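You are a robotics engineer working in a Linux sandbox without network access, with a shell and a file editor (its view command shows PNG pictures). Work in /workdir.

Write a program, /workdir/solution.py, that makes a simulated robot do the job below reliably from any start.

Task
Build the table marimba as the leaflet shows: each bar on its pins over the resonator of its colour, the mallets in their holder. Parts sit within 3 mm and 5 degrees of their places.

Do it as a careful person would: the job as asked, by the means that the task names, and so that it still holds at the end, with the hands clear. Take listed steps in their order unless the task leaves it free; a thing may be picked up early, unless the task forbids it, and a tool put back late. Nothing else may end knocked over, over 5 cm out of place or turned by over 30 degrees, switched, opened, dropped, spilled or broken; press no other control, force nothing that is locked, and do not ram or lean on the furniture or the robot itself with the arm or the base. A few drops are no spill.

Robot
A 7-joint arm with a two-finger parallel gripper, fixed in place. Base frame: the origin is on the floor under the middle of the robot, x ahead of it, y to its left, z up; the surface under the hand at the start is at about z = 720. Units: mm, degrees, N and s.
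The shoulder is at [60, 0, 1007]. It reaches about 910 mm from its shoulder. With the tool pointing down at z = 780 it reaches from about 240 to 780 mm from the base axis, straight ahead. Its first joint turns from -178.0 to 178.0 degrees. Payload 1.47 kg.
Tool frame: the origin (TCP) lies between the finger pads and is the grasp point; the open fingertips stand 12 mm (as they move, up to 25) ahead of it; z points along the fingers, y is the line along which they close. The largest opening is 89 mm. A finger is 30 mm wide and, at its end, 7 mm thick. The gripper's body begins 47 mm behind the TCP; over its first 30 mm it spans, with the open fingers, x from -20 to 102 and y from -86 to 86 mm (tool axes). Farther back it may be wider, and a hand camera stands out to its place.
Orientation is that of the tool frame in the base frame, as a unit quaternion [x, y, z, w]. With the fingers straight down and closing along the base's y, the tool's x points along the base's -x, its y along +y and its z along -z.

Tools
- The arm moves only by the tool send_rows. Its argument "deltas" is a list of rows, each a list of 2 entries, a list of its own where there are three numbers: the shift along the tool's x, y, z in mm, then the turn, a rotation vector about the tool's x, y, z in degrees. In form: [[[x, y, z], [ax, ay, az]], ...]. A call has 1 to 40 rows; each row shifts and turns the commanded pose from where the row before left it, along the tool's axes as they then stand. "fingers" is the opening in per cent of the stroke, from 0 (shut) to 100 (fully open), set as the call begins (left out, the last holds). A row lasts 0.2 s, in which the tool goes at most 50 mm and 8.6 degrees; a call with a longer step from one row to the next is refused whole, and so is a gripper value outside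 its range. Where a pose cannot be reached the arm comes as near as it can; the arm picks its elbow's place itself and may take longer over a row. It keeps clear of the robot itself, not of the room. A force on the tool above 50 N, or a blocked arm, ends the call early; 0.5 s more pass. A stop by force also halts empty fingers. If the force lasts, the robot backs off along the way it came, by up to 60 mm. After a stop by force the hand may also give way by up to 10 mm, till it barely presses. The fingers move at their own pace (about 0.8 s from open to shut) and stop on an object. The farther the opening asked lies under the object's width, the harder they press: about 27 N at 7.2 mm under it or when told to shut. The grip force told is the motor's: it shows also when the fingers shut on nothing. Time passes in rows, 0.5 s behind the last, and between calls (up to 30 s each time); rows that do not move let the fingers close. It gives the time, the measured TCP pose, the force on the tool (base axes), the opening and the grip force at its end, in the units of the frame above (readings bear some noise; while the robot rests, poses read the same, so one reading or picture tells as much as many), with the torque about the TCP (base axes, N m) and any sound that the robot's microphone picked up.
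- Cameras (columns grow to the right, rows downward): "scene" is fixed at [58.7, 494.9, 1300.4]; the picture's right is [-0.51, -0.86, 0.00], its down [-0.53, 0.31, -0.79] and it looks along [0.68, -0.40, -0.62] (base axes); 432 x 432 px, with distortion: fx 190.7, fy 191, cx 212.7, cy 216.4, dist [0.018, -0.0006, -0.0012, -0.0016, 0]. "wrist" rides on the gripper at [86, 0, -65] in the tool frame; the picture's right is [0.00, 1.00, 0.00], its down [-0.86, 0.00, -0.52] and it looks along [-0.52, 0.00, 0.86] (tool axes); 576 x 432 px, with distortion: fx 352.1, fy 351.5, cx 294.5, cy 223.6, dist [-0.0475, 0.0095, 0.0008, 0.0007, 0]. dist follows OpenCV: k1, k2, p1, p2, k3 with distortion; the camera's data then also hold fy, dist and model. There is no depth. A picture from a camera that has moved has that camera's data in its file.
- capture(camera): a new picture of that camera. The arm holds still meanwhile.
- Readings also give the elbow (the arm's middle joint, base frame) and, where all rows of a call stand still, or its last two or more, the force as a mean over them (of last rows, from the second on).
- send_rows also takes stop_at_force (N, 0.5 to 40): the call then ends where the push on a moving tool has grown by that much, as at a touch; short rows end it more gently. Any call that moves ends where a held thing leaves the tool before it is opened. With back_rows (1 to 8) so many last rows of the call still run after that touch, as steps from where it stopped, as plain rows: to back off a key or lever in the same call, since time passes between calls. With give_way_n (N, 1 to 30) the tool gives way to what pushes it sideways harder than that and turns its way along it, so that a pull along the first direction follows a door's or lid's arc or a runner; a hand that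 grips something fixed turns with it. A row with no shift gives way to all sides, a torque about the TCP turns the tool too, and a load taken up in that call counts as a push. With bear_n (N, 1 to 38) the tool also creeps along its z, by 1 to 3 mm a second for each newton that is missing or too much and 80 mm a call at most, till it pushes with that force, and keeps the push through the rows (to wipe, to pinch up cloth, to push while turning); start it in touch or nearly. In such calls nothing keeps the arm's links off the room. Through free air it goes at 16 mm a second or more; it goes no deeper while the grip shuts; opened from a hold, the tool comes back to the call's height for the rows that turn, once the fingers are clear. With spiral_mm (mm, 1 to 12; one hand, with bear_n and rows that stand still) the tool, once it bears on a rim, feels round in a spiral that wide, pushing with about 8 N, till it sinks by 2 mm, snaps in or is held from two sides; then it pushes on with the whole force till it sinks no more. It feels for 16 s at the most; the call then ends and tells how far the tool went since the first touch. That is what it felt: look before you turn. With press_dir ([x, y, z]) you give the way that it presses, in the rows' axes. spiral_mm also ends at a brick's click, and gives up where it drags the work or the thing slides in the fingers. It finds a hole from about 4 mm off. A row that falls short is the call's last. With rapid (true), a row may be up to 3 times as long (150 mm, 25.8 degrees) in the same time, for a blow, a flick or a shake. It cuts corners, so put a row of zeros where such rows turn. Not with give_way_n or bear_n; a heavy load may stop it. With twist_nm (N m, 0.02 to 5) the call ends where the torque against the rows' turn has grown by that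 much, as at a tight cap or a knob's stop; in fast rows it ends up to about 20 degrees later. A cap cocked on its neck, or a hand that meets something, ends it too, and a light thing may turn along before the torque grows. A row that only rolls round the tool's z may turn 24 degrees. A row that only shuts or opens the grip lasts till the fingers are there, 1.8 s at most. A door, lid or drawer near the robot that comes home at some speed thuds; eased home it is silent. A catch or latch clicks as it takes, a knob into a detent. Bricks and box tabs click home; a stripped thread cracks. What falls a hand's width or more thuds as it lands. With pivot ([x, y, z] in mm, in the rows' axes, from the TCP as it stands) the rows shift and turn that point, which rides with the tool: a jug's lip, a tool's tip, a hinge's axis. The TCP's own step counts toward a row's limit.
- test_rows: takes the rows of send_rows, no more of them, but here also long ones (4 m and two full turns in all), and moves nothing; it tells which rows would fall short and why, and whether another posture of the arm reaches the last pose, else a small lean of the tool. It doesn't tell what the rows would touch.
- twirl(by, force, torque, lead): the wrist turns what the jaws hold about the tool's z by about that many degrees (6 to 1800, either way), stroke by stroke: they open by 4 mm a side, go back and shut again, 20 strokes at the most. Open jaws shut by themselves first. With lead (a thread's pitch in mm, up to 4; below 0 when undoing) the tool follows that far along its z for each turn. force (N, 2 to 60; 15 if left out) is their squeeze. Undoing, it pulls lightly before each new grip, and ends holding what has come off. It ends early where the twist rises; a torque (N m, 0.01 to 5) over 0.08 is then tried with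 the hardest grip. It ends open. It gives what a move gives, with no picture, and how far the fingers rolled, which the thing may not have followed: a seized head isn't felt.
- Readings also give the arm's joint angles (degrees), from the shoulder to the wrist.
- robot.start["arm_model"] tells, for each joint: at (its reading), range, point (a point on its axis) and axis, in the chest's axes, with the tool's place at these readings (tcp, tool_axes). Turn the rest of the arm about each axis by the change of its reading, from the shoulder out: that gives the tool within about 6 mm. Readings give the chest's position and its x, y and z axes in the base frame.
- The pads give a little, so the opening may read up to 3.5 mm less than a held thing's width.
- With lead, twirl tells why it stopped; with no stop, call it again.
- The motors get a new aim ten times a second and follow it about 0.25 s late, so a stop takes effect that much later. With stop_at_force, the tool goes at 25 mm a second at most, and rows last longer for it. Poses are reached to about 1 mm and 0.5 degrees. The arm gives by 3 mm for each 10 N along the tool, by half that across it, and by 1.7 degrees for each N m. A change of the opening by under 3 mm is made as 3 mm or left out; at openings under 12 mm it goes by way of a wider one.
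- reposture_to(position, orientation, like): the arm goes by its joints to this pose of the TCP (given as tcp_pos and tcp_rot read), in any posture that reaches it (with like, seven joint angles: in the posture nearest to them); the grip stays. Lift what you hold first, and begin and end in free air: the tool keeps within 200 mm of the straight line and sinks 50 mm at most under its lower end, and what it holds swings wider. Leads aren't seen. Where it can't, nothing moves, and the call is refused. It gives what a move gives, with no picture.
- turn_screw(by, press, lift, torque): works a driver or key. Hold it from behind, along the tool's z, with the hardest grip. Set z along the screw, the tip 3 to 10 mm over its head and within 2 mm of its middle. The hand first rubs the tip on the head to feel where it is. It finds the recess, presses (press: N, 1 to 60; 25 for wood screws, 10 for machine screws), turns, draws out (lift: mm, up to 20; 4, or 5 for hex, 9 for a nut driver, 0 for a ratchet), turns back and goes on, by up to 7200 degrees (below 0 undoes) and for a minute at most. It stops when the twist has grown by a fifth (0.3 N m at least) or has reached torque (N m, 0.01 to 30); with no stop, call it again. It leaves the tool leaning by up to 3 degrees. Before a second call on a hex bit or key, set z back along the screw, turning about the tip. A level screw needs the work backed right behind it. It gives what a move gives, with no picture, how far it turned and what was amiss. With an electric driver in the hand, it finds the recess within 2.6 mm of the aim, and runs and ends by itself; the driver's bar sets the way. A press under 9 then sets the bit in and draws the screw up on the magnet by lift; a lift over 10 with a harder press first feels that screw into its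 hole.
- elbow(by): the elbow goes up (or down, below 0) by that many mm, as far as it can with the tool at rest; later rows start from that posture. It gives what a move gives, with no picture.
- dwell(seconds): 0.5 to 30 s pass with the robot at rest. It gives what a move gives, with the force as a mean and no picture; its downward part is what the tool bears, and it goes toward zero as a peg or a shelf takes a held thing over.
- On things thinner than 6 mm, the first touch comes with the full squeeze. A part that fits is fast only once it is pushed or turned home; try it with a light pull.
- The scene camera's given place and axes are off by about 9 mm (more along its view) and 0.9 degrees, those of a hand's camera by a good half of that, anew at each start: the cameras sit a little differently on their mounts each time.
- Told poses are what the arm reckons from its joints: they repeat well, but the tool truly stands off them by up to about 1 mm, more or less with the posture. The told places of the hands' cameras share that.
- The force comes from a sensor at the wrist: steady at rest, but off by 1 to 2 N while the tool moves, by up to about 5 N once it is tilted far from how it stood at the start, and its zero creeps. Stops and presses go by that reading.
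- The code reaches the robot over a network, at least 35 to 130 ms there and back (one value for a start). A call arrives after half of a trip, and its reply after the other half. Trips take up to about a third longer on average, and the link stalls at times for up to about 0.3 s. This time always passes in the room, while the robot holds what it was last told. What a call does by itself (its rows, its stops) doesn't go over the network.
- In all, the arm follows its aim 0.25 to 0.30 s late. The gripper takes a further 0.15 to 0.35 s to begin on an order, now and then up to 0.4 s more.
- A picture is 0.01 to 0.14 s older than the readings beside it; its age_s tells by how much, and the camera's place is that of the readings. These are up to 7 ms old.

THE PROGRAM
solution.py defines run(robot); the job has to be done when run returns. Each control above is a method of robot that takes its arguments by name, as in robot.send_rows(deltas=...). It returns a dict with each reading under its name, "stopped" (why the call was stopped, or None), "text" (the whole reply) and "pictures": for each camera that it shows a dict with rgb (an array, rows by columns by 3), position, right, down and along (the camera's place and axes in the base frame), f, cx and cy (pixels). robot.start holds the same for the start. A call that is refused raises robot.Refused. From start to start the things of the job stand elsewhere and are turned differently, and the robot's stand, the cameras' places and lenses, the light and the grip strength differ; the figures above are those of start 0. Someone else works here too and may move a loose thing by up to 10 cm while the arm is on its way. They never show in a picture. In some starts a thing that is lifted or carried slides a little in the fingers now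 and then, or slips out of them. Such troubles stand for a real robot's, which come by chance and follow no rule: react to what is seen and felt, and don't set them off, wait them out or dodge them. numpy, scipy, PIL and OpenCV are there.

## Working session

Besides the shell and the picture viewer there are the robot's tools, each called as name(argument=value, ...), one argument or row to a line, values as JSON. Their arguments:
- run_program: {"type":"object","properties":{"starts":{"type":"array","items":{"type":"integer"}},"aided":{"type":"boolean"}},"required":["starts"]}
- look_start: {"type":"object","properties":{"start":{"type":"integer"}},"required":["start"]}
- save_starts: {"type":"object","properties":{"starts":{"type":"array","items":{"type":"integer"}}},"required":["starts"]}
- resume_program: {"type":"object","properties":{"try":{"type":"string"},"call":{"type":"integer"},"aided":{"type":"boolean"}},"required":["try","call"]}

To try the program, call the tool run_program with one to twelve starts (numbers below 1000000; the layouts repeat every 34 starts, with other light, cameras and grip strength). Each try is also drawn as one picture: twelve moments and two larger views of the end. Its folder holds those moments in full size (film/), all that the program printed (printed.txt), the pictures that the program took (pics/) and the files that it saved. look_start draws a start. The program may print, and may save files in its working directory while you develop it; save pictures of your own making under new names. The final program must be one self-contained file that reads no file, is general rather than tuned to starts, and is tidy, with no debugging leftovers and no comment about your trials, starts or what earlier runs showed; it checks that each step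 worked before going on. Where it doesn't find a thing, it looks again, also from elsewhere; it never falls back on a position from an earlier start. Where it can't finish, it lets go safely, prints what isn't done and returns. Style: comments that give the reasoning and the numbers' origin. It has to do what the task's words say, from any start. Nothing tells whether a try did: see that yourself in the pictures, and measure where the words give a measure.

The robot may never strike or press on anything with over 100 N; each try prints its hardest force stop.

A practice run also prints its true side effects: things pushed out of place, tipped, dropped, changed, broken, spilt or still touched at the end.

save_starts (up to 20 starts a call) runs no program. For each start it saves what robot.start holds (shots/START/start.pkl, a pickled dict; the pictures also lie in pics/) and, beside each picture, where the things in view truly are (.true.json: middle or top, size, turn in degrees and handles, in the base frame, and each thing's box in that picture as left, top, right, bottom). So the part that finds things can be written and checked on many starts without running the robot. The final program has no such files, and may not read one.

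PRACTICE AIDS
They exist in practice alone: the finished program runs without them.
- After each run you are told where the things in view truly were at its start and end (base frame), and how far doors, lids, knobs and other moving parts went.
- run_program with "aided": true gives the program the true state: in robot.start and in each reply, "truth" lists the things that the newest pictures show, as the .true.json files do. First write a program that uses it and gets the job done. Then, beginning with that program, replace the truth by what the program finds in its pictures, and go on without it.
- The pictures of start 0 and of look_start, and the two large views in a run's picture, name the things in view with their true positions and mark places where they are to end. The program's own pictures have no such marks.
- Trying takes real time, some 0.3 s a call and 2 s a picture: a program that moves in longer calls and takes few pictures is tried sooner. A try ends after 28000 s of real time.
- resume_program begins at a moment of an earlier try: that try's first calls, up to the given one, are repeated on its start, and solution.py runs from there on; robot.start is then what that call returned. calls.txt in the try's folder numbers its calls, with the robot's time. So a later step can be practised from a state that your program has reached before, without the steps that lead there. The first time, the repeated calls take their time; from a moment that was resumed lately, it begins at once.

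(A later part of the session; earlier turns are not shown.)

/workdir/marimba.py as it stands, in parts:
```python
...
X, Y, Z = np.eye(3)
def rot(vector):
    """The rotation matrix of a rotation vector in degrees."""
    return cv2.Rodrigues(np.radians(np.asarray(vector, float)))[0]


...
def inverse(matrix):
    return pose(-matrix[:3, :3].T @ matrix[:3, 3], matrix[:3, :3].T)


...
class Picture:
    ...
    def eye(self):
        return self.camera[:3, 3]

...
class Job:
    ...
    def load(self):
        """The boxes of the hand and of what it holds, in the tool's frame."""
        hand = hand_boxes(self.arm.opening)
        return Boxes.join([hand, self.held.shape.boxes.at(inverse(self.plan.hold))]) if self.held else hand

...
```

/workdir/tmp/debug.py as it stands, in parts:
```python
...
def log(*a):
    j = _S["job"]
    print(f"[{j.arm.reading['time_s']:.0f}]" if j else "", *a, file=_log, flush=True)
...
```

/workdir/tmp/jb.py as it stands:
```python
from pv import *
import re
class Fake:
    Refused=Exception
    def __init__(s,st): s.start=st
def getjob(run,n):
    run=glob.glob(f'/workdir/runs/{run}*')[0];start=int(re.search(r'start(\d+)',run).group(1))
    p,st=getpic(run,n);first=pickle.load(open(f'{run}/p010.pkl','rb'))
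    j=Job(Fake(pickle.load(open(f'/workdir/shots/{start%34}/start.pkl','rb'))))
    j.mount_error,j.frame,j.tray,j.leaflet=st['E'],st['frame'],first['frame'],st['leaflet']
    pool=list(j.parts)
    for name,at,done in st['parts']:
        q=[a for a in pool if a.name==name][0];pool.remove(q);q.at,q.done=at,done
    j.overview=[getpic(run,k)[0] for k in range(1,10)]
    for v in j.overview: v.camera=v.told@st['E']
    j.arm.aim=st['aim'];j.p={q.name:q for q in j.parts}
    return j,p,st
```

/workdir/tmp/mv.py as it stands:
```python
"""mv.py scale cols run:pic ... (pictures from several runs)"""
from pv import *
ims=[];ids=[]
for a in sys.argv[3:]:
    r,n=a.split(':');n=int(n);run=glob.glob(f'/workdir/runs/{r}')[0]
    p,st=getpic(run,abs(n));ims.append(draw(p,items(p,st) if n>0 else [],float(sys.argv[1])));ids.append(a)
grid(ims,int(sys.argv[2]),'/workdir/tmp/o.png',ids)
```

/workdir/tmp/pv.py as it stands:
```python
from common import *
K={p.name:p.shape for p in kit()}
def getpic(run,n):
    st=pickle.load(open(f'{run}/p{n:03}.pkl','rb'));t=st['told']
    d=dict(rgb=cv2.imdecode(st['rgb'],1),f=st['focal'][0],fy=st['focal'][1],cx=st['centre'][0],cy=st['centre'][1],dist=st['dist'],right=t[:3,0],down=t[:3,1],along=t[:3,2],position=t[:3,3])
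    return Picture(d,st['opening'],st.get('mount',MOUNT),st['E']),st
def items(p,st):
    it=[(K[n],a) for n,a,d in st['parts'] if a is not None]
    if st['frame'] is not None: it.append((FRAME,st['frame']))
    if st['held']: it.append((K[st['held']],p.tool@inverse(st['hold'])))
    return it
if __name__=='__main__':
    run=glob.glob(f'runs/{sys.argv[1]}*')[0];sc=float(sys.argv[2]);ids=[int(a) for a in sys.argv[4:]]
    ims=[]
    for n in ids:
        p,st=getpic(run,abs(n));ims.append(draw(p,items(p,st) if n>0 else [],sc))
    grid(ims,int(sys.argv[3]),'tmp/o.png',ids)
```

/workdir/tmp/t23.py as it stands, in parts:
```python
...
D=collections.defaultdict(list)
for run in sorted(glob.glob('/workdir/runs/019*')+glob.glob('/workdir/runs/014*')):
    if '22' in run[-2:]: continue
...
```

run_program(
  starts=[6,10,13,14,22,24,28,31,33,20],
)

```text
start 6: the program ran to its end; ended at 884 s after 535 calls; force stops 0; side effects: none; picture: runs/022_start6/film.png
truly, at the start (base frame, mm): red resonator middle [490.0, 260.0, 781.0], turned -90.0 degrees; red marimba bar middle [343.0, -350.0, 742.0], turned -90.0 degrees; orange resonator middle [543.0, -303.0, 777.0], turned -171.0 degrees; orange marimba bar middle [360.0, 191.0, 742.0], turned -75.0 degrees; yellow resonator middle [537.0, 343.0, 773.0], turned 176.0 degrees; yellow marimba bar middle [286.0, 432.0, 736.0], turned -170.0 degrees; green resonator middle [568.0, -433.0, 769.0], turned 49.0 degrees; green marimba bar middle [343.0, -295.0, 742.0], turned -90.0 degrees; teal resonator middle [553.0, 221.0, 765.0], turned -152.0 degrees; teal marimba bar middle [372.0, 435.0, 735.0], turned 34.0 degrees; blue resonator middle [490.0, -350.0, 761.0], turned -90.0 degrees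; blue marimba bar middle [308.0, -439.0, 739.0], turned -37.0 degrees; purple resonator middle [490.0, 315.0, 757.0], turned -90.0 degrees; purple marimba bar middle [343.0, 260.0, 742.0], turned -90.0 degrees; inlaid front panel middle [351.0, -40.0, 753.0], turned -90.0 degrees; pin rail middle [307.0, -40.0, 745.0], turned -90.0 degrees
truly, at the end (base frame, mm): red resonator middle [476.0, 100.0, 805.0], turned 0.0 degrees; red marimba bar middle [343.0, -350.0, 742.0], turned -90.0 degrees; orange resonator middle [476.0, 55.0, 809.0], turned -90.0 degrees; orange marimba bar middle [360.0, 191.0, 742.0], turned -75.0 degrees; yellow resonator middle [476.0, 10.0, 813.0], turned -90.0 degrees; yellow marimba bar middle [286.0, 433.0, 736.0], turned -170.0 degrees; green resonator middle [475.0, -35.0, 817.0], turned 90.0 degrees; green marimba bar middle [343.0, -295.0, 742.0], turned -90.0 degrees; teal resonator middle [476.0, -80.0, 821.0], turned -180.0 degrees; teal marimba bar middle [373.0, 435.0, 735.0], turned 35.0 degrees; blue resonator middle [476.0, -125.0, 825.0], turned -180.0 degrees; blue marimba bar middle [306.0, -438.0, 740.0], turned -31.0 degrees; purple resonator middle [476.0, -170.0, 829.0], turned -180.0 degrees; purple marimba bar middle [343.0, 260.0, 742.0], turned -90.0 degrees; inlaid front panel middle [412.0, -13.0, 815.0], turned 91.0 degrees; pin rail middle [307.0, -40.0, 745.0], turned -90.0 degrees
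green resonator: the green resonator slipped out of the fingers
green resonator: the green resonator slipped out of the fingers
green resonator: the fingers did not close on the green resonator as they should
panel: the panel did not stay in its place
panel: the panel is not to be seen
panel: the hand finds no room to take the panel
panel: the panel is not to be seen
Stopped: a step of the leaflet could not be finished
Not done: panel, rail, rail, red bar, orange bar, yellow bar, green bar, teal bar, blue bar, purple bar, mallet, mallet

start 10: the program ran to its end; ended at 664 s after 410 calls; force stops 0; side effects: none; picture: runs/022_start10/film.png
truly, at the start (base frame, mm): red resonator middle [669.0, 221.0, 743.0], turned -165.0 degrees; red marimba bar middle [443.0, -350.0, 742.0], turned -90.0 degrees; orange resonator middle [656.0, -425.0, 777.0], turned -59.0 degrees; orange marimba bar middle [443.0, 205.0, 742.0], turned -90.0 degrees; yellow resonator middle [671.0, 360.0, 773.0], turned 27.0 degrees; yellow marimba bar middle [346.0, 380.0, 735.0], turned -165.0 degrees; green resonator middle [535.0, -411.0, 769.0], turned -137.0 degrees; green marimba bar middle [443.0, -295.0, 742.0], turned -90.0 degrees; teal resonator middle [590.0, 205.0, 765.0], turned -90.0 degrees; teal marimba bar middle [475.0, 389.0, 741.0], turned -111.0 degrees; blue resonator middle [643.0, -350.0, 761.0], turned -23.0 degrees; blue marimba bar middle [426.0, -408.0, 742.0], turned -98.0 degrees; purple resonator middle [590.0, 315.0, 757.0], turned -90.0 degrees; purple marimba bar middle [443.0, 260.0, 742.0], turned -90.0 degrees; inlaid front panel middle [451.0, -40.0, 753.0], turned -90.0 degrees; pin rail middle [407.0, -40.0, 745.0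], turned -90.0 degrees
truly, at the end (base frame, mm): red resonator middle [575.0, 99.0, 805.0], turned 0.0 degrees; red marimba bar middle [576.0, 101.0, 870.0], turned -90.0 degrees; orange resonator middle [575.0, 55.0, 809.0], turned 0.0 degrees; orange marimba bar middle [575.0, 55.0, 870.0], turned -90.0 degrees; yellow resonator middle [574.0, 10.0, 813.0], turned 90.0 degrees; yellow marimba bar middle [575.0, 10.0, 870.0], turned -90.0 degrees; green resonator middle [575.0, -36.0, 817.0], turned 180.0 degrees; green marimba bar middle [575.0, -35.0, 870.0], turned -90.0 degrees; teal resonator middle [575.0, -80.0, 821.0], turned 90.0 degrees; teal marimba bar middle [575.0, -80.0, 870.0], turned -90.0 degrees; blue resonator middle [575.0, -125.0, 825.0], turned -90.0 degrees; blue marimba bar middle [575.0, -125.0, 870.0], turned 90.0 degrees; purple resonator middle [575.0, -170.0, 829.0], turned -180.0 degrees; purple marimba bar middle [575.0, -171.0, 870.0], turned -90.0 degrees; inlaid front panel middle [509.0, -34.0, 820.0], turned -90.0 degrees; pin rail middle [615.0, -35.0, 866.0], turned 86.0 degrees
The marimba is built.

start 13: the program ran to its end; ended at 877 s after 540 calls; force stops 0; side effects: none; picture: runs/022_start13/film.png
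truly, at the start (base frame, mm): red resonator middle [673.0, 253.0, 742.0], turned 117.0 degrees; red marimba bar middle [443.0, -350.0, 742.0], turned -90.0 degrees; orange resonator middle [656.0, -400.0, 777.0], turned -70.0 degrees; orange marimba bar middle [443.0, 205.0, 742.0], turned -90.0 degrees; yellow resonator middle [590.0, 370.0, 773.0], turned -90.0 degrees; yellow marimba bar middle [443.0, 315.0, 742.0], turned -90.0 degrees; green resonator middle [500.0, -400.0, 769.0], turned -83.0 degrees; green marimba bar middle [443.0, -295.0, 742.0], turned -90.0 degrees; teal resonator middle [654.0, 193.0, 765.0], turned -67.0 degrees; teal marimba bar middle [460.0, 418.0, 737.0], turned -144.0 degrees; blue resonator middle [590.0, -350.0, 761.0], turned -90.0 degrees; blue marimba bar middle [355.0, -407.0, 736.0], turned -99.0 degrees; purple resonator middle [643.0, 371.0, 757.0], turned -112.0 degrees; purple marimba bar middle [443.0, 260.0, 742.0], turned -90.0 degrees; inlaid front panel middle [451.0, -40.0, 753.0], turned -90.0 degrees; pin rail middle [407.0, -40.0, 745.0], turned -90.0 degrees
truly, at the end (base frame, mm): red resonator middle [575.0, 99.0, 805.0], turned 0.0 degrees; red marimba bar middle [576.0, 101.0, 870.0], turned -90.0 degrees; orange marimba bar middle [575.0, 55.0, 870.0], turned -90.0 degrees; yellow marimba bar middle [576.0, 10.0, 870.0], turned -90.0 degrees; green resonator middle [575.0, -35.0, 817.0], turned -90.0 degrees; green marimba bar middle [576.0, -35.0, 870.0], turned -90.0 degrees; teal resonator middle [575.0, -80.0, 821.0], turned 180.0 degrees; teal marimba bar middle [576.0, -80.0, 870.0], turned 90.0 degrees; blue resonator middle [575.0, -125.0, 825.0], turned -180.0 degrees; blue marimba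 bar middle [576.0, -125.0, 870.0], turned -90.0 degrees; purple resonator middle [575.0, -170.0, 829.0], turned 180.0 degrees; purple marimba bar middle [575.0, -170.0, 870.0], turned -90.0 degrees; inlaid front panel middle [510.0, -36.0, 820.0], turned -90.0 degrees; pin rail middle [535.0, -36.0, 866.0], turned -87.0 degrees; marimba mallet middle [567.0, 251.0, 763.0], turned -155.0 degrees; pin rail middle [615.0, -35.0, 866.0], turned 86.0 degrees
mallet: the mallet slipped out of the fingers
mallet: the mallet slipped out of the fingers
mallet: the hand finds no room to take the mallet
mallet: there is no free way
Stopped: a step of the leaflet could not be finished
Not done: mallet

start 14: the program ran to its end; ended at 707 s after 428 calls; force stops 0; side effects: none; picture: runs/022_start14/film.png
truly, at the start (base frame, mm): red resonator middle [642.0, 368.0, 743.0], turned -170.0 degrees; red marimba bar middle [443.0, -250.0, 742.0], turned -90.0 degrees; orange marimba bar middle [443.0, 305.0, 742.0], turned -90.0 degrees; yellow resonator middle [657.0, 503.0, 773.0], turned -58.0 degrees; yellow marimba bar middle [443.0, 415.0, 742.0], turned -90.0 degrees; green resonator middle [590.0, -305.0, 769.0], turned -90.0 degrees; green marimba bar middle [443.0, -195.0, 742.0], turned -90.0 degrees; teal resonator middle [590.0, 305.0, 765.0], turned -90.0 degrees; teal marimba bar middle [412.0, 513.0, 732.0], turned 91.0 degrees; blue marimba bar middle [377.0, -333.0, 735.0], turned 60.0 degrees; purple resonator middle [590.0, 415.0, 757.0], turned -90.0 degrees; purple marimba bar middle [443.0, 360.0, 742.0], turned -90.0 degrees; inlaid front panel middle [451.0, 60.0, 753.0], turned -90.0 degrees; pin rail middle [407.0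, 60.0, 745.0], turned -90.0 degrees; marimba mallet middle [590.0, -365.0, 808.0], turned -90.0 degrees; pin rail middle [365.0, 60.0, 745.0], turned -90.0 degrees
truly, at the end (base frame, mm): red resonator middle [575.0, 200.0, 805.0], turned 0.0 degrees; red marimba bar middle [575.0, 200.0, 870.0], turned -90.0 degrees; orange marimba bar middle [575.0, 155.0, 870.0], turned -90.0 degrees; yellow marimba bar middle [575.0, 111.0, 870.0], turned -90.0 degrees; green resonator middle [575.0, 65.0, 817.0], turned 90.0 degrees; green marimba bar middle [576.0, 65.0, 870.0], turned -90.0 degrees; teal resonator middle [575.0, 20.0, 821.0], turned -90.0 degrees; teal marimba bar middle [576.0, 20.0, 870.0], turned 90.0 degrees; blue resonator middle [575.0, -25.0, 825.0], turned 180.0 degrees; blue marimba bar middle [575.0, -25.0, 870.0], turned 90.0 degrees; purple resonator middle [575.0, -70.0, 829.0], turned 180.0 degrees; purple marimba bar middle [575.0, -70.0, 870.0], turned -90.0 degrees; inlaid front panel middle [509.0, 65.0, 820.0], turned -90.0 degrees; pin rail middle [536.0, 65.0, 866.0], turned -87.0 degrees; marimba mallet middle [601.0, -131.0, 857.0], turned -180.0 degrees; pin rail middle [615.0, 64.0, 866.0], turned -93.0 degrees
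The marimba is built.

start 22: the program ran to its end; ended at 725 s after 444 calls; force stops 0; side effects: none; picture: runs/022_start22/film.png
truly, at the start (base frame, mm): red resonator middle [615.0, 207.0, 743.0], turned -52.0 degrees; red marimba bar middle [393.0, -350.0, 742.0], turned -90.0 degrees; orange resonator middle [617.0, -373.0, 777.0], turned 105.0 degrees; orange marimba bar middle [393.0, 205.0, 742.0], turned -90.0 degrees; yellow resonator middle [540.0, 370.0, 773.0], turned -90.0 degrees; yellow marimba bar middle [393.0, 315.0, 742.0], turned -90.0 degrees; green resonator middle [540.0, -405.0, 769.0], turned -90.0 degrees; green marimba bar middle [393.0, -295.0, 742.0], turned -90.0 degrees; teal resonator middle [540.0, 205.0, 765.0], turned -90.0 degrees; teal marimba bar middle [366.0, 424.0, 732.0], turned 71.0 degrees; blue resonator middle [601.0, -313.0, 761.0], turned 35.0 degrees; blue marimba bar middle [393.0, -405.0, 742.0], turned -90.0 degrees; purple resonator middle [599.0, 368.0, 757.0], turned -66.0 degrees; purple marimba bar middle [393.0, 260.0, 742.0], turned -90.0 degrees; inlaid front panel middle [401.0, -40.0, 753.0], turned -90.0 degrees; pin rail middle [357.0, -40.0, 745.0], turned -90.0 degrees
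truly, at the end (base frame, mm): red marimba bar middle [525.0, 100.0, 870.0], turned -90.0 degrees; orange marimba bar middle [525.0, 55.0, 870.0], turned -90.0 degrees; yellow marimba bar middle [525.0, 10.0, 870.0], turned -90.0 degrees; green resonator middle [525.0, -35.0, 817.0], turned -90.0 degrees; green marimba bar middle [526.0, -35.0, 870.0], turned -90.0 degrees; teal resonator middle [525.0, -80.0, 821.0], turned 90.0 degrees; teal marimba bar middle [525.0, -80.0, 870.0], turned 90.0 degrees; blue resonator middle [526.0, -125.0, 825.0], turned 0.0 degrees; blue marimba bar middle [526.0, -125.0, 870.0], turned -90.0 degrees; purple resonator middle [525.0, -170.0, 829.0], turned -180.0 degrees; purple marimba bar middle [526.0, -170.0, 870.0], turned -90.0 degrees; inlaid front panel middle [459.0, -35.0, 820.0], turned -90.0 degrees; pin rail middle [486.0, -35.0, 866.0], turned -87.0 degrees; marimba mallet middle [500.0, -230.0, 857.0], turned -61.0 degrees; pin rail middle [565.0, -36.0, 866.0], turned 87.0 degrees; marimba mallet middle [551.0, -231.0, 857.0], turned -93.0 degrees
teal bar: the fingers did not close on the teal bar as they should
The marimba is built.

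start 24: the program ran to its end; ended at 1084 s after 622 calls; force stops 0; side effects: none; picture: runs/022_start24/film.png
truly, at the start (base frame, mm): red resonator middle [712.0, 272.0, 743.0], turned -175.0 degrees; red marimba bar middle [479.0, -351.0, 742.0], turned 99.0 degrees; orange resonator middle [640.0, -295.0, 777.0], turned -90.0 degrees; orange marimba bar middle [444.0, 218.0, 742.0], turned 60.0 degrees; yellow resonator middle [732.0, 376.0, 773.0], turned -68.0 degrees; yellow marimba bar middle [493.0, 315.0, 742.0], turned -90.0 degrees; green resonator middle [599.0, -354.0, 769.0], turned 149.0 degrees; green marimba bar middle [493.0, -295.0, 742.0], turned -90.0 degrees; teal resonator middle [725.0, 194.0, 765.0], turned 107.0 degrees; teal marimba bar middle [435.0, 445.0, 726.0], turned 118.0 degrees; blue resonator middle [704.0, -332.0, 761.0], turned 171.0 degrees; blue marimba bar middle [461.0, -425.0, 741.0], turned 81.0 degrees; purple resonator middle [640.0, 315.0, 757.0], turned -90.0 degrees; purple marimba bar middle [609.0, 429.0, 726.0], turned 83.0 degrees; inlaid front panel middle [501.0, -40.0, 753.0], turned -90.0 degrees; pin rail middle [457.0, -40.0, 745.0], turned -90.0 degrees
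truly, at the end (base frame, mm): red resonator middle [626.0, 99.0, 805.0], turned 0.0 degrees; red marimba bar middle [625.0, 99.0, 870.0], turned 90.0 degrees; orange resonator middle [626.0, 54.0, 809.0], turned 0.0 degrees; orange marimba bar middle [626.0, 54.0, 870.0], turned 90.0 degrees; yellow resonator middle [625.0, 9.0, 813.0], turned 0.0 degrees; yellow marimba bar middle [626.0, 8.0, 870.0], turned -90.0 degrees; green resonator middle [625.0, -36.0, 817.0], turned 90.0 degrees; green marimba bar middle [626.0, -37.0, 870.0], turned -90.0 degrees; teal resonator middle [625.0, -81.0, 821.0], turned 0.0 degrees; teal marimba bar middle [626.0, -81.0, 870.0], turned 90.0 degrees; blue resonator middle [626.0, -126.0, 825.0], turned 90.0 degrees; blue marimba bar middle [627.0, -128.0, 870.0], turned 90.0 degrees; purple resonator middle [626.0, -171.0, 829.0], turned -180.0 degrees; purple marimba bar middle [626.0, -172.0, 870.0], turned 90.0 degrees; inlaid front panel middle [560.0, -36.0, 820.0], turned -90.0 degrees; pin rail middle [666.0, -37.0, 866.0], turned -93.0 degrees
red resonator: the red resonator has slid too far in the fingers
red resonator: the fingers met something on their way to the red resonator
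rail: the rail slipped out of the fingers
red bar: the red bar slipped out of the fingers
yellow bar: the yellow bar slipped out of the fingers
blue bar: the blue bar slipped out of the fingers
blue bar: the blue bar slipped out of the fingers
blue bar: the blue bar is not to be seen
blue bar: the blue bar is not to be seen
Stopped: a step of the leaflet could not be finished
Not done: blue bar, mallet, mallet

start 28: the program ran to its end; ended at 718 s after 407 calls; force stops 0; side effects: none; picture: runs/022_start28/film.png
truly, at the start (base frame, mm): red resonator middle [590.0, 360.0, 781.0], turned -90.0 degrees; red marimba bar middle [443.0, -250.0, 742.0], turned -90.0 degrees; orange resonator middle [656.0, -237.0, 777.0], turned -42.0 degrees; orange marimba bar middle [443.0, 305.0, 742.0], turned -90.0 degrees; yellow resonator middle [590.0, 470.0, 773.0], turned -90.0 degrees; yellow marimba bar middle [443.0, 415.0, 742.0], turned -90.0 degrees; green resonator middle [642.0, -312.0, 769.0], turned -46.0 degrees; green marimba bar middle [443.0, -195.0, 742.0], turned -90.0 degrees; teal resonator middle [646.0, 318.0, 765.0], turned 95.0 degrees; teal marimba bar middle [413.0, 530.0, 731.0], turned 74.0 degrees; blue resonator middle [590.0, -250.0, 761.0], turned -90.0 degrees; blue marimba bar middle [443.0, -305.0, 742.0], turned -90.0 degrees; purple resonator middle [643.0, 496.0, 757.0], turned 140.0 degrees; purple marimba bar middle [443.0, 360.0, 742.0], turned -90.0 degrees; inlaid front panel middle [451.0, 60.0, 753.0], turned -90.0 degrees; pin rail middle [407.0, 60.0, 745.0], turned -90.0 degrees
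truly, at the end (base frame, mm): red resonator middle [576.0, 200.0, 805.0], turned -90.0 degrees; red marimba bar middle [576.0, 200.0, 870.0], turned -90.0 degrees; orange resonator middle [576.0, 155.0, 809.0], turned 90.0 degrees; orange marimba bar middle [575.0, 155.0, 870.0], turned -90.0 degrees; yellow resonator middle [576.0, 110.0, 813.0], turned 0.0 degrees; yellow marimba bar middle [576.0, 111.0, 870.0], turned -90.0 degrees; green resonator middle [576.0, 65.0, 817.0], turned 0.0 degrees; green marimba bar middle [576.0, 65.0, 870.0], turned -90.0 degrees; teal resonator middle [575.0, 20.0, 821.0], turned 90.0 degrees; teal marimba bar middle [576.0, 20.0, 870.0], turned 90.0 degrees; blue resonator middle [576.0, -25.0, 825.0], turned -180.0 degrees; blue marimba bar middle [576.0, -25.0, 870.0], turned -90.0 degrees; purple resonator middle [575.0, -70.0, 829.0], turned 0.0 degrees; purple marimba bar middle [576.0, -70.0, 870.0], turned -90.0 degrees; inlaid front panel middle [509.0, 65.0, 820.0], turned -90.0 degrees; pin rail middle [535.0, 65.0, 866.0], turned -86.0 degrees
The marimba is built.

start 31: the program ran to its end; ended at 677 s after 408 calls; force stops 0; side effects: none; picture: runs/022_start31/film.png
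truly, at the start (base frame, mm): red resonator middle [540.0, 210.0, 781.0], turned -90.0 degrees; red marimba bar middle [393.0, -400.0, 742.0], turned -90.0 degrees; orange resonator middle [540.0, -345.0, 777.0], turned -90.0 degrees; orange marimba bar middle [393.0, 155.0, 742.0], turned -90.0 degrees; yellow resonator middle [612.0, 295.0, 773.0], turned 54.0 degrees; yellow marimba bar middle [393.0, 265.0, 742.0], turned -90.0 degrees; green resonator middle [601.0, -452.0, 769.0], turned -70.0 degrees; green marimba bar middle [393.0, -345.0, 742.0], turned -90.0 degrees; teal resonator middle [609.0, 156.0, 765.0], turned -24.0 degrees; teal marimba bar middle [405.0, 347.0, 740.0], turned -69.0 degrees; blue resonator middle [597.0, -380.0, 761.0], turned 100.0 degrees; blue marimba bar middle [378.0, -460.0, 742.0], turned -71.0 degrees; purple resonator middle [540.0, 265.0, 757.0], turned -90.0 degrees; purple marimba bar middle [335.0, 214.0, 741.0], turned 91.0 degrees; inlaid front panel middle [401.0, -90.0, 753.0], turned -90.0 degrees; pin rail middle [357.0, -90.0, 745.0], turned -90.0 degrees
truly, at the end (base frame, mm): red resonator middle [526.0, 49.0, 805.0], turned 0.0 degrees; red marimba bar middle [526.0, 52.0, 870.0], turned -90.0 degrees; orange marimba bar middle [526.0, 6.0, 870.0], turned -90.0 degrees; yellow resonator middle [526.0, -40.0, 813.0], turned -90.0 degrees; yellow marimba bar middle [526.0, -40.0, 870.0], turned -90.0 degrees; green resonator middle [526.0, -86.0, 817.0], turned 180.0 degrees; green marimba bar middle [526.0, -85.0, 870.0], turned -90.0 degrees; teal resonator middle [526.0, -130.0, 821.0], turned 180.0 degrees; teal marimba bar middle [527.0, -131.0, 870.0], turned -90.0 degrees; blue resonator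 middle [526.0, -175.0, 825.0], turned 90.0 degrees; blue marimba bar middle [526.0, -175.0, 870.0], turned -90.0 degrees; purple resonator middle [525.0, -220.0, 829.0], turned 180.0 degrees; purple marimba bar middle [526.0, -220.0, 870.0], turned 90.0 degrees; inlaid front panel middle [459.0, -84.0, 820.0], turned -90.0 degrees; pin rail middle [565.0, -85.0, 866.0], turned 86.0 degrees; marimba mallet middle [550.0, -284.0, 857.0], turned -45.0 degrees
The marimba is built.

start 33: the program ran to its end; ended at 687 s after 392 calls; force stops 0; side effects: none; picture: runs/022_start33/film.png
truly, at the start (base frame, mm): red resonator middle [590.0, 260.0, 781.0], turned -90.0 degrees; red marimba bar middle [443.0, -350.0, 742.0], turned -90.0 degrees; orange resonator middle [590.0, -295.0, 777.0], turned -90.0 degrees; orange marimba bar middle [443.0, 205.0, 742.0], turned -90.0 degrees; yellow resonator middle [677.0, 367.0, 773.0], turned -31.0 degrees; yellow marimba bar middle [443.0, 315.0, 742.0], turned -90.0 degrees; green resonator middle [649.0, -381.0, 769.0], turned 89.0 degrees; green marimba bar middle [443.0, -295.0, 742.0], turned -90.0 degrees; teal marimba bar middle [451.0, 441.0, 731.0], turned -45.0 degrees; blue resonator middle [590.0, -350.0, 761.0], turned -90.0 degrees; blue marimba bar middle [443.0, -405.0, 742.0], turned -90.0 degrees; purple resonator middle [590.0, 315.0, 757.0], turned -90.0 degrees; purple marimba bar middle [443.0, 260.0, 742.0], turned -90.0 degrees; inlaid front panel middle [451.0, -40.0, 753.0], turned -90.0 degrees; pin rail middle [407.0, -40.0, 745.0], turned -90.0 degrees; marimba mallet middle [590.0, -465.0, 808.0], turned -90.0 degrees
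truly, at the end (base frame, mm): red resonator middle [575.0, 100.0, 805.0], turned 0.0 degrees; red marimba bar middle [443.0, -350.0, 742.0], turned -90.0 degrees; orange resonator middle [575.0, 55.0, 809.0], turned 0.0 degrees; orange marimba bar middle [443.0, 205.0, 742.0], turned -90.0 degrees; yellow resonator middle [575.0, 10.0, 813.0], turned 0.0 degrees; yellow marimba bar middle [443.0, 315.0, 742.0], turned -90.0 degrees; green resonator middle [575.0, -36.0, 817.0], turned 0.0 degrees; green marimba bar middle [443.0, -295.0, 742.0], turned -90.0 degrees; teal resonator middle [575.0, -80.0, 821.0], turned -90.0 degrees; teal marimba bar middle [451.0, 441.0, 731.0], turned -45.0 degrees; blue resonator middle [575.0, -126.0, 825.0], turned 180.0 degrees; blue marimba bar middle [443.0, -405.0, 742.0], turned -90.0 degrees; purple resonator middle [575.0, -170.0, 829.0], turned 180.0 degrees; purple marimba bar middle [443.0, 260.0, 742.0], turned -90.0 degrees; inlaid front panel middle [509.0, -51.0, 814.0], turned -90.0 degrees; pin rail middle [407.0, -40.0, 745.0], turned -90.0 degrees
panel: nothing bears the panel, so it is not held as it seemed
panel: the panel did not stay in its place
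panel: the panel is not to be seen
panel: the panel is not to be seen
Stopped: a step of the leaflet could not be finished
Not done: panel, rail, rail, red bar, orange bar, yellow bar, green bar, teal bar, blue bar, purple bar, mallet, mallet

start 20: the program ran to its end; ended at 680 s after 407 calls; force stops 0; side effects: none; picture: runs/022_start20/film.png
truly, at the start (base frame, mm): red resonator middle [640.0, 310.0, 781.0], turned -90.0 degrees; red marimba bar middle [493.0, -300.0, 742.0], turned -90.0 degrees; orange resonator middle [640.0, -245.0, 777.0], turned -90.0 degrees; orange marimba bar middle [516.0, 245.0, 742.0], turned -80.0 degrees; yellow resonator middle [698.0, 438.0, 773.0], turned -164.0 degrees; yellow marimba bar middle [509.0, 327.0, 742.0], turned -84.0 degrees; green resonator middle [677.0, -365.0, 769.0], turned 1.0 degrees; green marimba bar middle [493.0, -245.0, 742.0], turned -90.0 degrees; teal resonator middle [700.0, 288.0, 765.0], turned 177.0 degrees; teal marimba bar middle [478.0, 472.0, 736.0], turned 155.0 degrees; blue resonator middle [693.0, -286.0, 761.0], turned 133.0 degrees; blue marimba bar middle [527.0, -348.0, 742.0], turned 89.0 degrees; purple resonator middle [640.0, 365.0, 757.0], turned -90.0 degrees; purple marimba bar middle [378.0, 331.0, 726.0], turned -179.0 degrees; inlaid front panel middle [501.0, 10.0, 753.0], turned -90.0 degrees; pin rail middle [457.0, 10.0, 745.0], turned -90.0 degrees
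truly, at the end (base frame, mm): red marimba bar middle [626.0, 151.0, 870.0], turned -90.0 degrees; orange marimba bar middle [626.0, 105.0, 870.0], turned -90.0 degrees; yellow resonator middle [626.0, 59.0, 813.0], turned -90.0 degrees; yellow marimba bar middle [625.0, 60.0, 870.0], turned -90.0 degrees; green resonator middle [625.0, 15.0, 817.0], turned -180.0 degrees; green marimba bar middle [625.0, 16.0, 870.0], turned -90.0 degrees; teal resonator middle [625.0, -30.0, 821.0], turned 90.0 degrees; teal marimba bar middle [626.0, -30.0, 870.0], turned 90.0 degrees; blue resonator middle [625.0, -75.0, 825.0], turned 90.0 degrees; blue marimba bar middle [625.0, -75.0, 870.0], turned 90.0 degrees; purple resonator middle [625.0, -120.0, 829.0], turned -180.0 degrees; purple marimba bar middle [625.0, -120.0, 870.0], turned 90.0 degrees; inlaid front panel middle [559.0, 16.0, 820.0], turned -90.0 degrees; pin rail middle [585.0, 15.0, 866.0], turned 93.0 degrees; marimba mallet middle [650.0, -180.0, 857.0], turned -92.0 degrees; pin rail middle [665.0, 14.0, 866.0], turned -93.0 degrees
The marimba is built.
```

```bash
cd /workdir; for r in 6 33; do echo "== $r"; sed 's/  */ /g' runs/022_start$r/log.txt | awk '/PANEL/{f=1} f' | cut -c1-170 | head -24; done
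```

```text
== 6
[428] PANEL [351. -40. 754.] cost 1.1 w6/20 tilt 10/10 drop 0 final True hold [-4.35 0. 24.65]
[435] pic 56 lag [-0.16 -0.34 0.11 0.27 -0.02 -0.11] q [-17. -21. 0. 158. 14. 47. 64.]
[435] approach: moved [ 0.03 0.42 -0. 0. -0. 0. ]
[442] took: width 6.0 27.1 F [-0.4, 0.4, -0.1]
[446] pic 57 lag [ 0.1 0.17 -0.17 0.19 -0.04 -0.06] q [-12. -18. 0. 144. 12. 56. 71.]
[446] held: change [-2.93 -0.15 8.31 -0.3 1.6 0.11] edges 0.85 paint 0.98 n 30
[447] pic 58 lag [ 0.13 0.22 -0.36 -0.03 -0.1 -0.13] q [-13. -18. -1. 144. 13. 58. 69.]
[447] held: change [-0. 0.03 -0.01 0. -0.01 -0.02] edges 0.88 paint 0.92 n 30
[455] RUBBED 5 False W [-0.9 0.3 1.4 -0.29 0. 0.02]
[457] pic 59 lag [ 0.83 -0.02 -0.28 0.25 -0.08 -0.02] q [-13. -18. -1. 143. 13. 58. 69.]
[457] held: change [-0.01 -0.05 -0.03 -0.01 0.01 -0. ] edges 0.88 paint 1.00 n 28
[461] RUBBED 1 [0. 1.5 0. 0. 0. 0. ] W [-0.7 0.9 0.3 -0.14 -0.09 -0.02]
[464] lowered [ 0.43 1.58 29.34 -0.36 0.21 0.06] F [-1.1, 3.4, 2.2] T [-0.36, 0.05, -0.04]
[469] PRESS {'give_way_n': 2} [408.96 -39.45 881.4 ] F [1.4, 0.6, 3.1]
[477] stop: stopped in row 19: it sank and bears again, or is held from two sides; the commanded pose is now the measured one F [0.3, 0.8, 0.9] T [-0.11, -0.04, 0.06] w 6
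[477] PRESS {'spiral_mm': 3} [410.56 -38.95 875.7 ] F [0.3, 0.8, 0.9]
[477] NOT IN [ 1.63 2.28 22.84 0.29 0.72 -0.13]
[485] pic 60 lag [-0.22 0.29 -0.35 -0.18 0.02 0.11] q [ 20. -44. -0. 150. -14. 49. -37.]
[489] pic 61 lag [-0.19 0.37 0.33 0.15 -0.05 -0.26] q [ -24. -21. -0. 129. 23. 78. -168.]
[494] pic 62 lag [ 0.07 -0.46 -0.11 0.01 0.05 0.26] q [-38. -31. -1. 137. 21. 55. 14.]
[498] pic 63 lag [-0.4 -0.11 -0.17 0.16 0.1 0.01] q [-14. -18. 0. 143. 14. 58. 69.]
[498] held: change [-11.32 -0.26 6.71 0.94 9.88 -0.34] edges 0.89 paint 0.91 n 51
[505] pic 64 lag [ 0.3 0.17 0.24 0.02 -0.01 -0.17] q [ 11. -18. 0. 144. -25. 60. -65.]
[505] held: change [ 0.02 -0.2 0.08 -0. 0.05 0.08] edges 0.93 paint 1.00 n 56
== 33
[291] PANEL [451. -41. 752.] cost 0.9 w6/20 tilt 10/10 drop 0 final True hold [-4.35 0. 24.65]
[298] pic 34 lag [ 0.4 0.28 0.12 -0.07 0.1 -0.26] q [-13. -2. 1. 140. 14. 45. 68.]
[298] approach: moved [ 0.2 1.63 -0. -0. 0. -0.02]
[305] took: width 5.9 27.0 F [0.2, -0.2, -0.6]
[310] pic 35 lag [-0.4 -0.2 -0.06 -0.11 0.1 -0.27] q [-11. 1. 2. 125. 12. 56. 74.]
[310] held: change [-9.67 -0.59 6.91 0.25 3.58 0.31] edges 0.79 paint 1.00 n 24
[311] pic 36 lag [ 0.08 -0.22 0.17 0.09 -0.14 -0.14] q [-13. 2. 0. 123. 16. 58. 68.]
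[311] held: change [-0.01 -0.04 -0.03 0.01 -0.02 0.05] edges 0.86 paint 1.00 n 24
[314] start_in 0 [0. 0. 0. 0. 0. 0.] W [ 0.5 0.9 1.6 -0.32 0.01 0.04]
[320] lowered [-0.74 -0.05 -3.42 -0.52 -0.15 -0.02] F [0.5, -0.1, 1.5] T [-0.32, 0.06, 0.01]
[325] ! put nothing bears the panel, so it is not held as it seemed
[334] lowered [ 0.29 -0.76 -2.99 0.56 -0.05 -0.06] F [0.1, -1.4, 2.1] T [0.37, 0.01, -0.12]
[342] pic 37 lag [-0.23 -0.3 0.2 -0.03 -0.01 -0.26] q [ 12. -23. 2. 137. -10. 40. -43.]
[346] pic 38 lag [ 0.46 -0.31 -0.15 0.03 -0.07 0.13] q [ -14. -3. -6. 112. 24. 75. -164.]
[350] pic 39 lag [ 0.19 -0.09 -0.15 -0.18 -0.03 0. ] q [-30. -14. 0. 124. 19. 48. 23.]
[353] pic 40 lag [-0.17 -0.31 0.36 0.33 0.07 0.22] q [ 2. -30. 1. 139. -22. 64. 93.]
[358] pic 41 lag [ 0.21 -0.23 -0.11 0. 0.34 -0.21] q [-15. -29. -1. 138. 23. 65. -95.]
[358] located; missing ['panel']
[363] pic 42 lag [-0.18 -0.04 0.15 -0.16 -0.13 -0.02] q [ 44. -15. -0. 126. -31. 46. 62.]
[366] pic 43 lag [ 0.13 -0.27 -0.04 -0.12 0.11 -0.18] q [ 30. 10. 1. 100. 14. 54. -46.]
[369] pic 44 lag [ 0.08 1.83 -0.27 -0.05 -0.05 0.11] q [ 20. 0. -6. 108. -4. 66. -75.]
[372] pic 45 lag [-0.04 -0.33 0.28 -0.14 0.03 -0.35] q [ -16. -4. -3. 112. 24. 74. -163.]
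[376] pic 46 lag [-0.03 0.28 0.28 0.27 -0.04 -0.12] q [ -7. -44. -0. 152. 4. 48. -9.]
[379] pic 47 lag [-0.16 -0.5 -0.41 -0.01 -0.05 -0.08] q [-20. 4. -2. 104. 5. 67. 67.]
```

```bash
cd /workdir && python tmp/mv.py 1.3 2 022_start6:57 022_start6:63 022_start33:35 022_start33:-35
```

```text
(no output)
```

View /workdir/tmp/o.png

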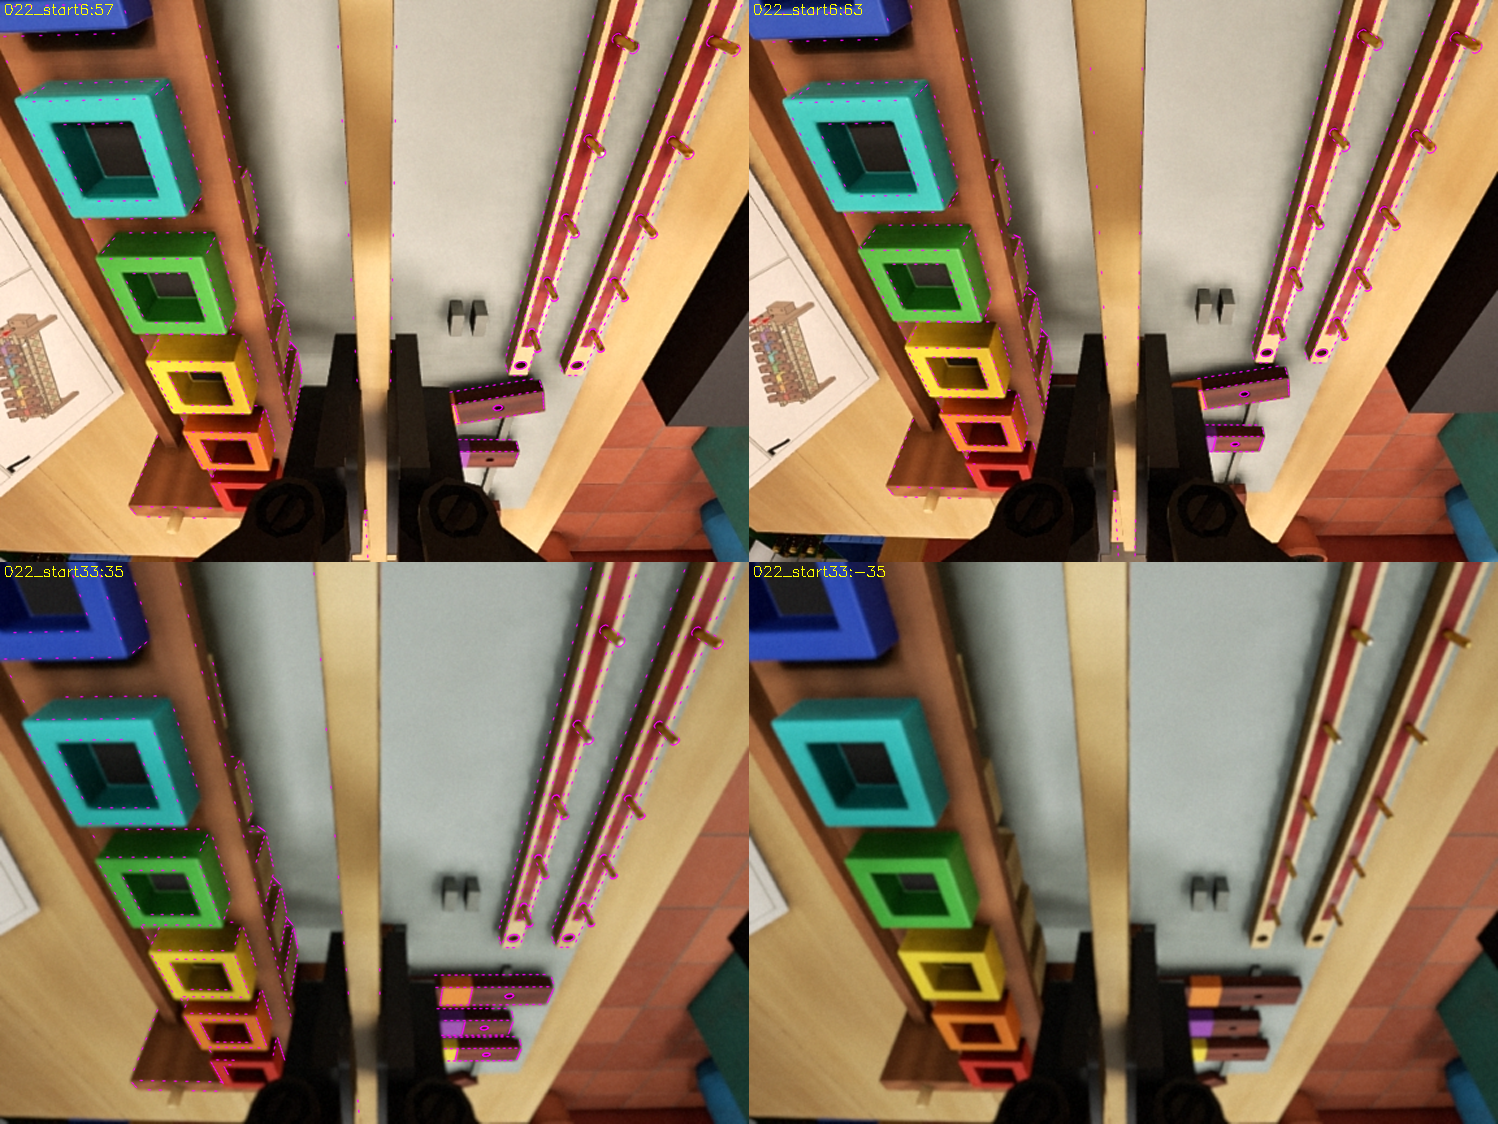

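```bash
cd /workdir && export OMP_NUM_THREADS=1 OPENBLAS_NUM_THREADS=1 && cd tmp && cat > t29.py <<'E'
from jb import *
import glob,re
for run in sorted(glob.glob('/workdir/runs/019*')+glob.glob('/workdir/runs/022*')):
    lines=open(run+'/log.txt').read().split('\n');n=0;fresh=False
    for l in lines:
        m=re.search(r' pic (\d+)',l)
        if m:n=int(m.group(1))
        if 'took:' in l: fresh=True
        if 'held: change' in l:
            v=np.array([float(x) for x in re.findall(r'\[(.*?)\]',l)[1].split()])
            if fresh and (np.linalg.norm(v[:3])>2 or np.linalg.norm(v[3:])>2.5):
                st=pickle.load(open(f'{run}/p{n:03}.pkl','rb'));s0=pickle.load(open(f'{run}/p{n-1:03}.pkl','rb'))
                g=-Z@st['aim'][:3,:3];g0=-Z@s0['aim'][:3,:3]
                # displacement of the part's point at the pads
                P=inverse(st['hold']);pad=np.array([0,0,18.]);d=v[:3]+(rot(v[3:])-np.eye(3))@(pad-P[:3,3])
                print(run[-11:],n,st['held'].ljust(16),'at pad',d.round(1),'rot',v[3:].round(1),'g take',g0[[0,2]].round(2),'put',g[[0,2]].round(2),l[l.index('edges'):])
            fresh=False
E
python t29.py | sed 's/  */ /g'
```

```text
019_start18 11 red resonator at pad [ 1. -0.1 4.3] rot [ 0.1 -0.5 -0.3] g take [-0. 1.] put [0. 1.] edges 0.90 paint 0.98 n 84
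019_start18 21 teal resonator at pad [0.4 0.3 3.3] rot [-1.5 -0.5 -0.1] g take [0. 1.] put [0. 1.] edges 0.87 paint 0.98 n 71
019_start18 40 yellow resonator at pad [ 1.9 -0. 0. ] rot [-0.1 -4.2 0.1] g take [-0.73 0.68] put [0.64 0.77] edges 0.93 paint 0.00 n 65
019_start18 53 rail at pad [-0.2 -0.7 3.9] rot [ 0.2 0.2 -0.3] g take [0.17 0.98] put [0.17 0.99] edges 0.94 paint 0.20 n 154
019_start19 38 panel at pad [0.1 0.5 2.5] rot [ 0.2 2. -0.1] g take [0.17 0.98] put [0.17 0.98] edges 0.86 paint 1.00 n 25
/019_start2 27 red resonator at pad [-0.9 -0.7 9.8] rot [1.4 1.1 0.2] g take [-0.07 1. ] put [-0.17 0.98] edges 0.84 paint 0.79 n 92
/019_start2 78 yellow bar at pad [-0.2 0.3 3.3] rot [ 0. 0.3 -0.2] g take [0.04 1. ] put [0.17 0.98] edges 0.91 paint 0.41 n 86
/019_start2 97 mallet at pad [3. 0.6 0. ] rot [-0.7 -0.5 0. ] g take [-0. 1.] put [0. 1.] edges 0.86 paint 0.88 n 53
019_start22 11 orange resonator at pad [ 2.6 0.2 -6.4] rot [ 0.2 0.2 -0.2] g take [-0. 1.] put [-0. 1.] edges 0.94 paint 0.19 n 80
019_start22 28 green resonator at pad [ 3. -0.5 -6.5] rot [-0.7 0. 0.2] g take [0. 1.] put [0. 1.] edges 0.95 paint 0.91 n 75
019_start22 32 teal resonator at pad [ 4.3 0. -6.8] rot [ 1. -0.2 0.1] g take [-0. 1.] put [0. 1.] edges 0.92 paint 0.94 n 70
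019_start22 36 blue resonator at pad [ 2.9 -0.4 -6.5] rot [-0.6 -0.2 0.2] g take [-0. 1.] put [-0. 1.] edges 0.92 paint 0.83 n 73
019_start22 40 purple resonator at pad [ 3.6 0.3 -6.4] rot [ 0.6 -0.6 -0.1] g take [-0. 1.] put [-0. 1.] edges 0.87 paint 0.93 n 72
019_start22 44 red resonator at pad [ 3.6 0.3 -7. ] rot [0.4 0.1 0.3] g take [0.04 1. ] put [0. 1.] edges 0.84 paint 0.99 n 79
019_start22 53 yellow resonator at pad [ 2.8 -0.4 -5.8] rot [ 0.1 -0.3 0.1] g take [0. 0.98] put [0. 1.] edges 0.95 paint 0.29 n 79
019_start22 57 red resonator at pad [ 4.9 -0.2 -6.3] rot [-0.1 -0.3 0. ] g take [-0.61 0.79] put [0.76 0.64] edges 0.93 paint 0.36 n 67
019_start22 71 rail at pad [ 3.2 0. -5.9] rot [-0.1 -0.3 0.2] g take [0.17 0.98] put [0.17 0.99] edges 0.96 paint 0.20 n 164
019_start22 84 rail at pad [ 2.8 0.8 -4.9] rot [-0.6 0.4 0.1] g take [0.17 0.98] put [0.17 0.99] edges 0.92 paint 0.20 n 167
019_start22 100 rail at pad [ 3.6 -0.1 -6.2] rot [ 0. -0.2 -0.1] g take [0.17 0.98] put [0.17 0.98] edges 0.95 paint 0.20 n 164
019_start22 113 rail at pad [ 2.8 -0.3 -6.5] rot [-0.2 -0.3 0.3] g take [0.25 0.97] put [0.17 0.99] edges 0.94 paint 0.20 n 159
019_start22 125 rail at pad [ 2.8 -0.3 -6.3] rot [-0.2 -0.4 -0. ] g take [0.17 0.98] put [0.17 0.98] edges 0.93 paint 0.20 n 165
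/019_start4 80 blue bar at pad [-0.5 0.6 0.6] rot [-0.2 2.7 0.1] g take [0. 1.] put [-0. 1.] edges 0.91 paint 1.00 n 52
/019_start6 24 purple resonator at pad [-1.7 0.3 5.3] rot [-0. 1.2 -0.1] g take [0. 1.] put [0. 1.] edges 0.90 paint 0.74 n 69
022_start24 29 red resonator at pad [ 0.2 -0.1 2.2] rot [0.5 7.6 0.2] g take [-0.13 0.99] put [-0.17 0.98] edges 0.82 paint 1.00 n 68
022_start24 57 rail at pad [0. 0. 4.8] rot [-0.2 -0.3 0. ] g take [0. 1.] put [-0. 1.] edges 0.95 paint 0.20 n 130
022_start24 107 blue bar at pad [0.2 0.1 4.3] rot [ 0.2 2.5 -0.2] g take [-0. 1.] put [0. 1.] edges 0.94 paint 1.00 n 76
022_start31 14 orange resonator at pad [0.2 0.3 4. ] rot [0.1 0.2 0. ] g take [-0. 1.] put [0. 1.] edges 0.92 paint 0.51 n 89
022_start33 35 panel at pad [-10.1 -0.6 6.9] rot [0.2 3.6 0.3] g take [0.17 0.98] put [0.17 0.98] edges 0.79 paint 1.00 n 24
022_start33 51 panel at pad [-6.6 -0.3 2.2] rot [0.5 1.8 0. ] g take [0.17 0.98] put [0.17 0.98] edges 0.77 paint 0.96 n 22
/022_start6 57 panel at pad [-3.1 -0.2 8.3] rot [-0.3 1.6 0.1] g take [0.17 0.98] put [0.17 0.98] edges 0.85 paint 0.98 n 30
```

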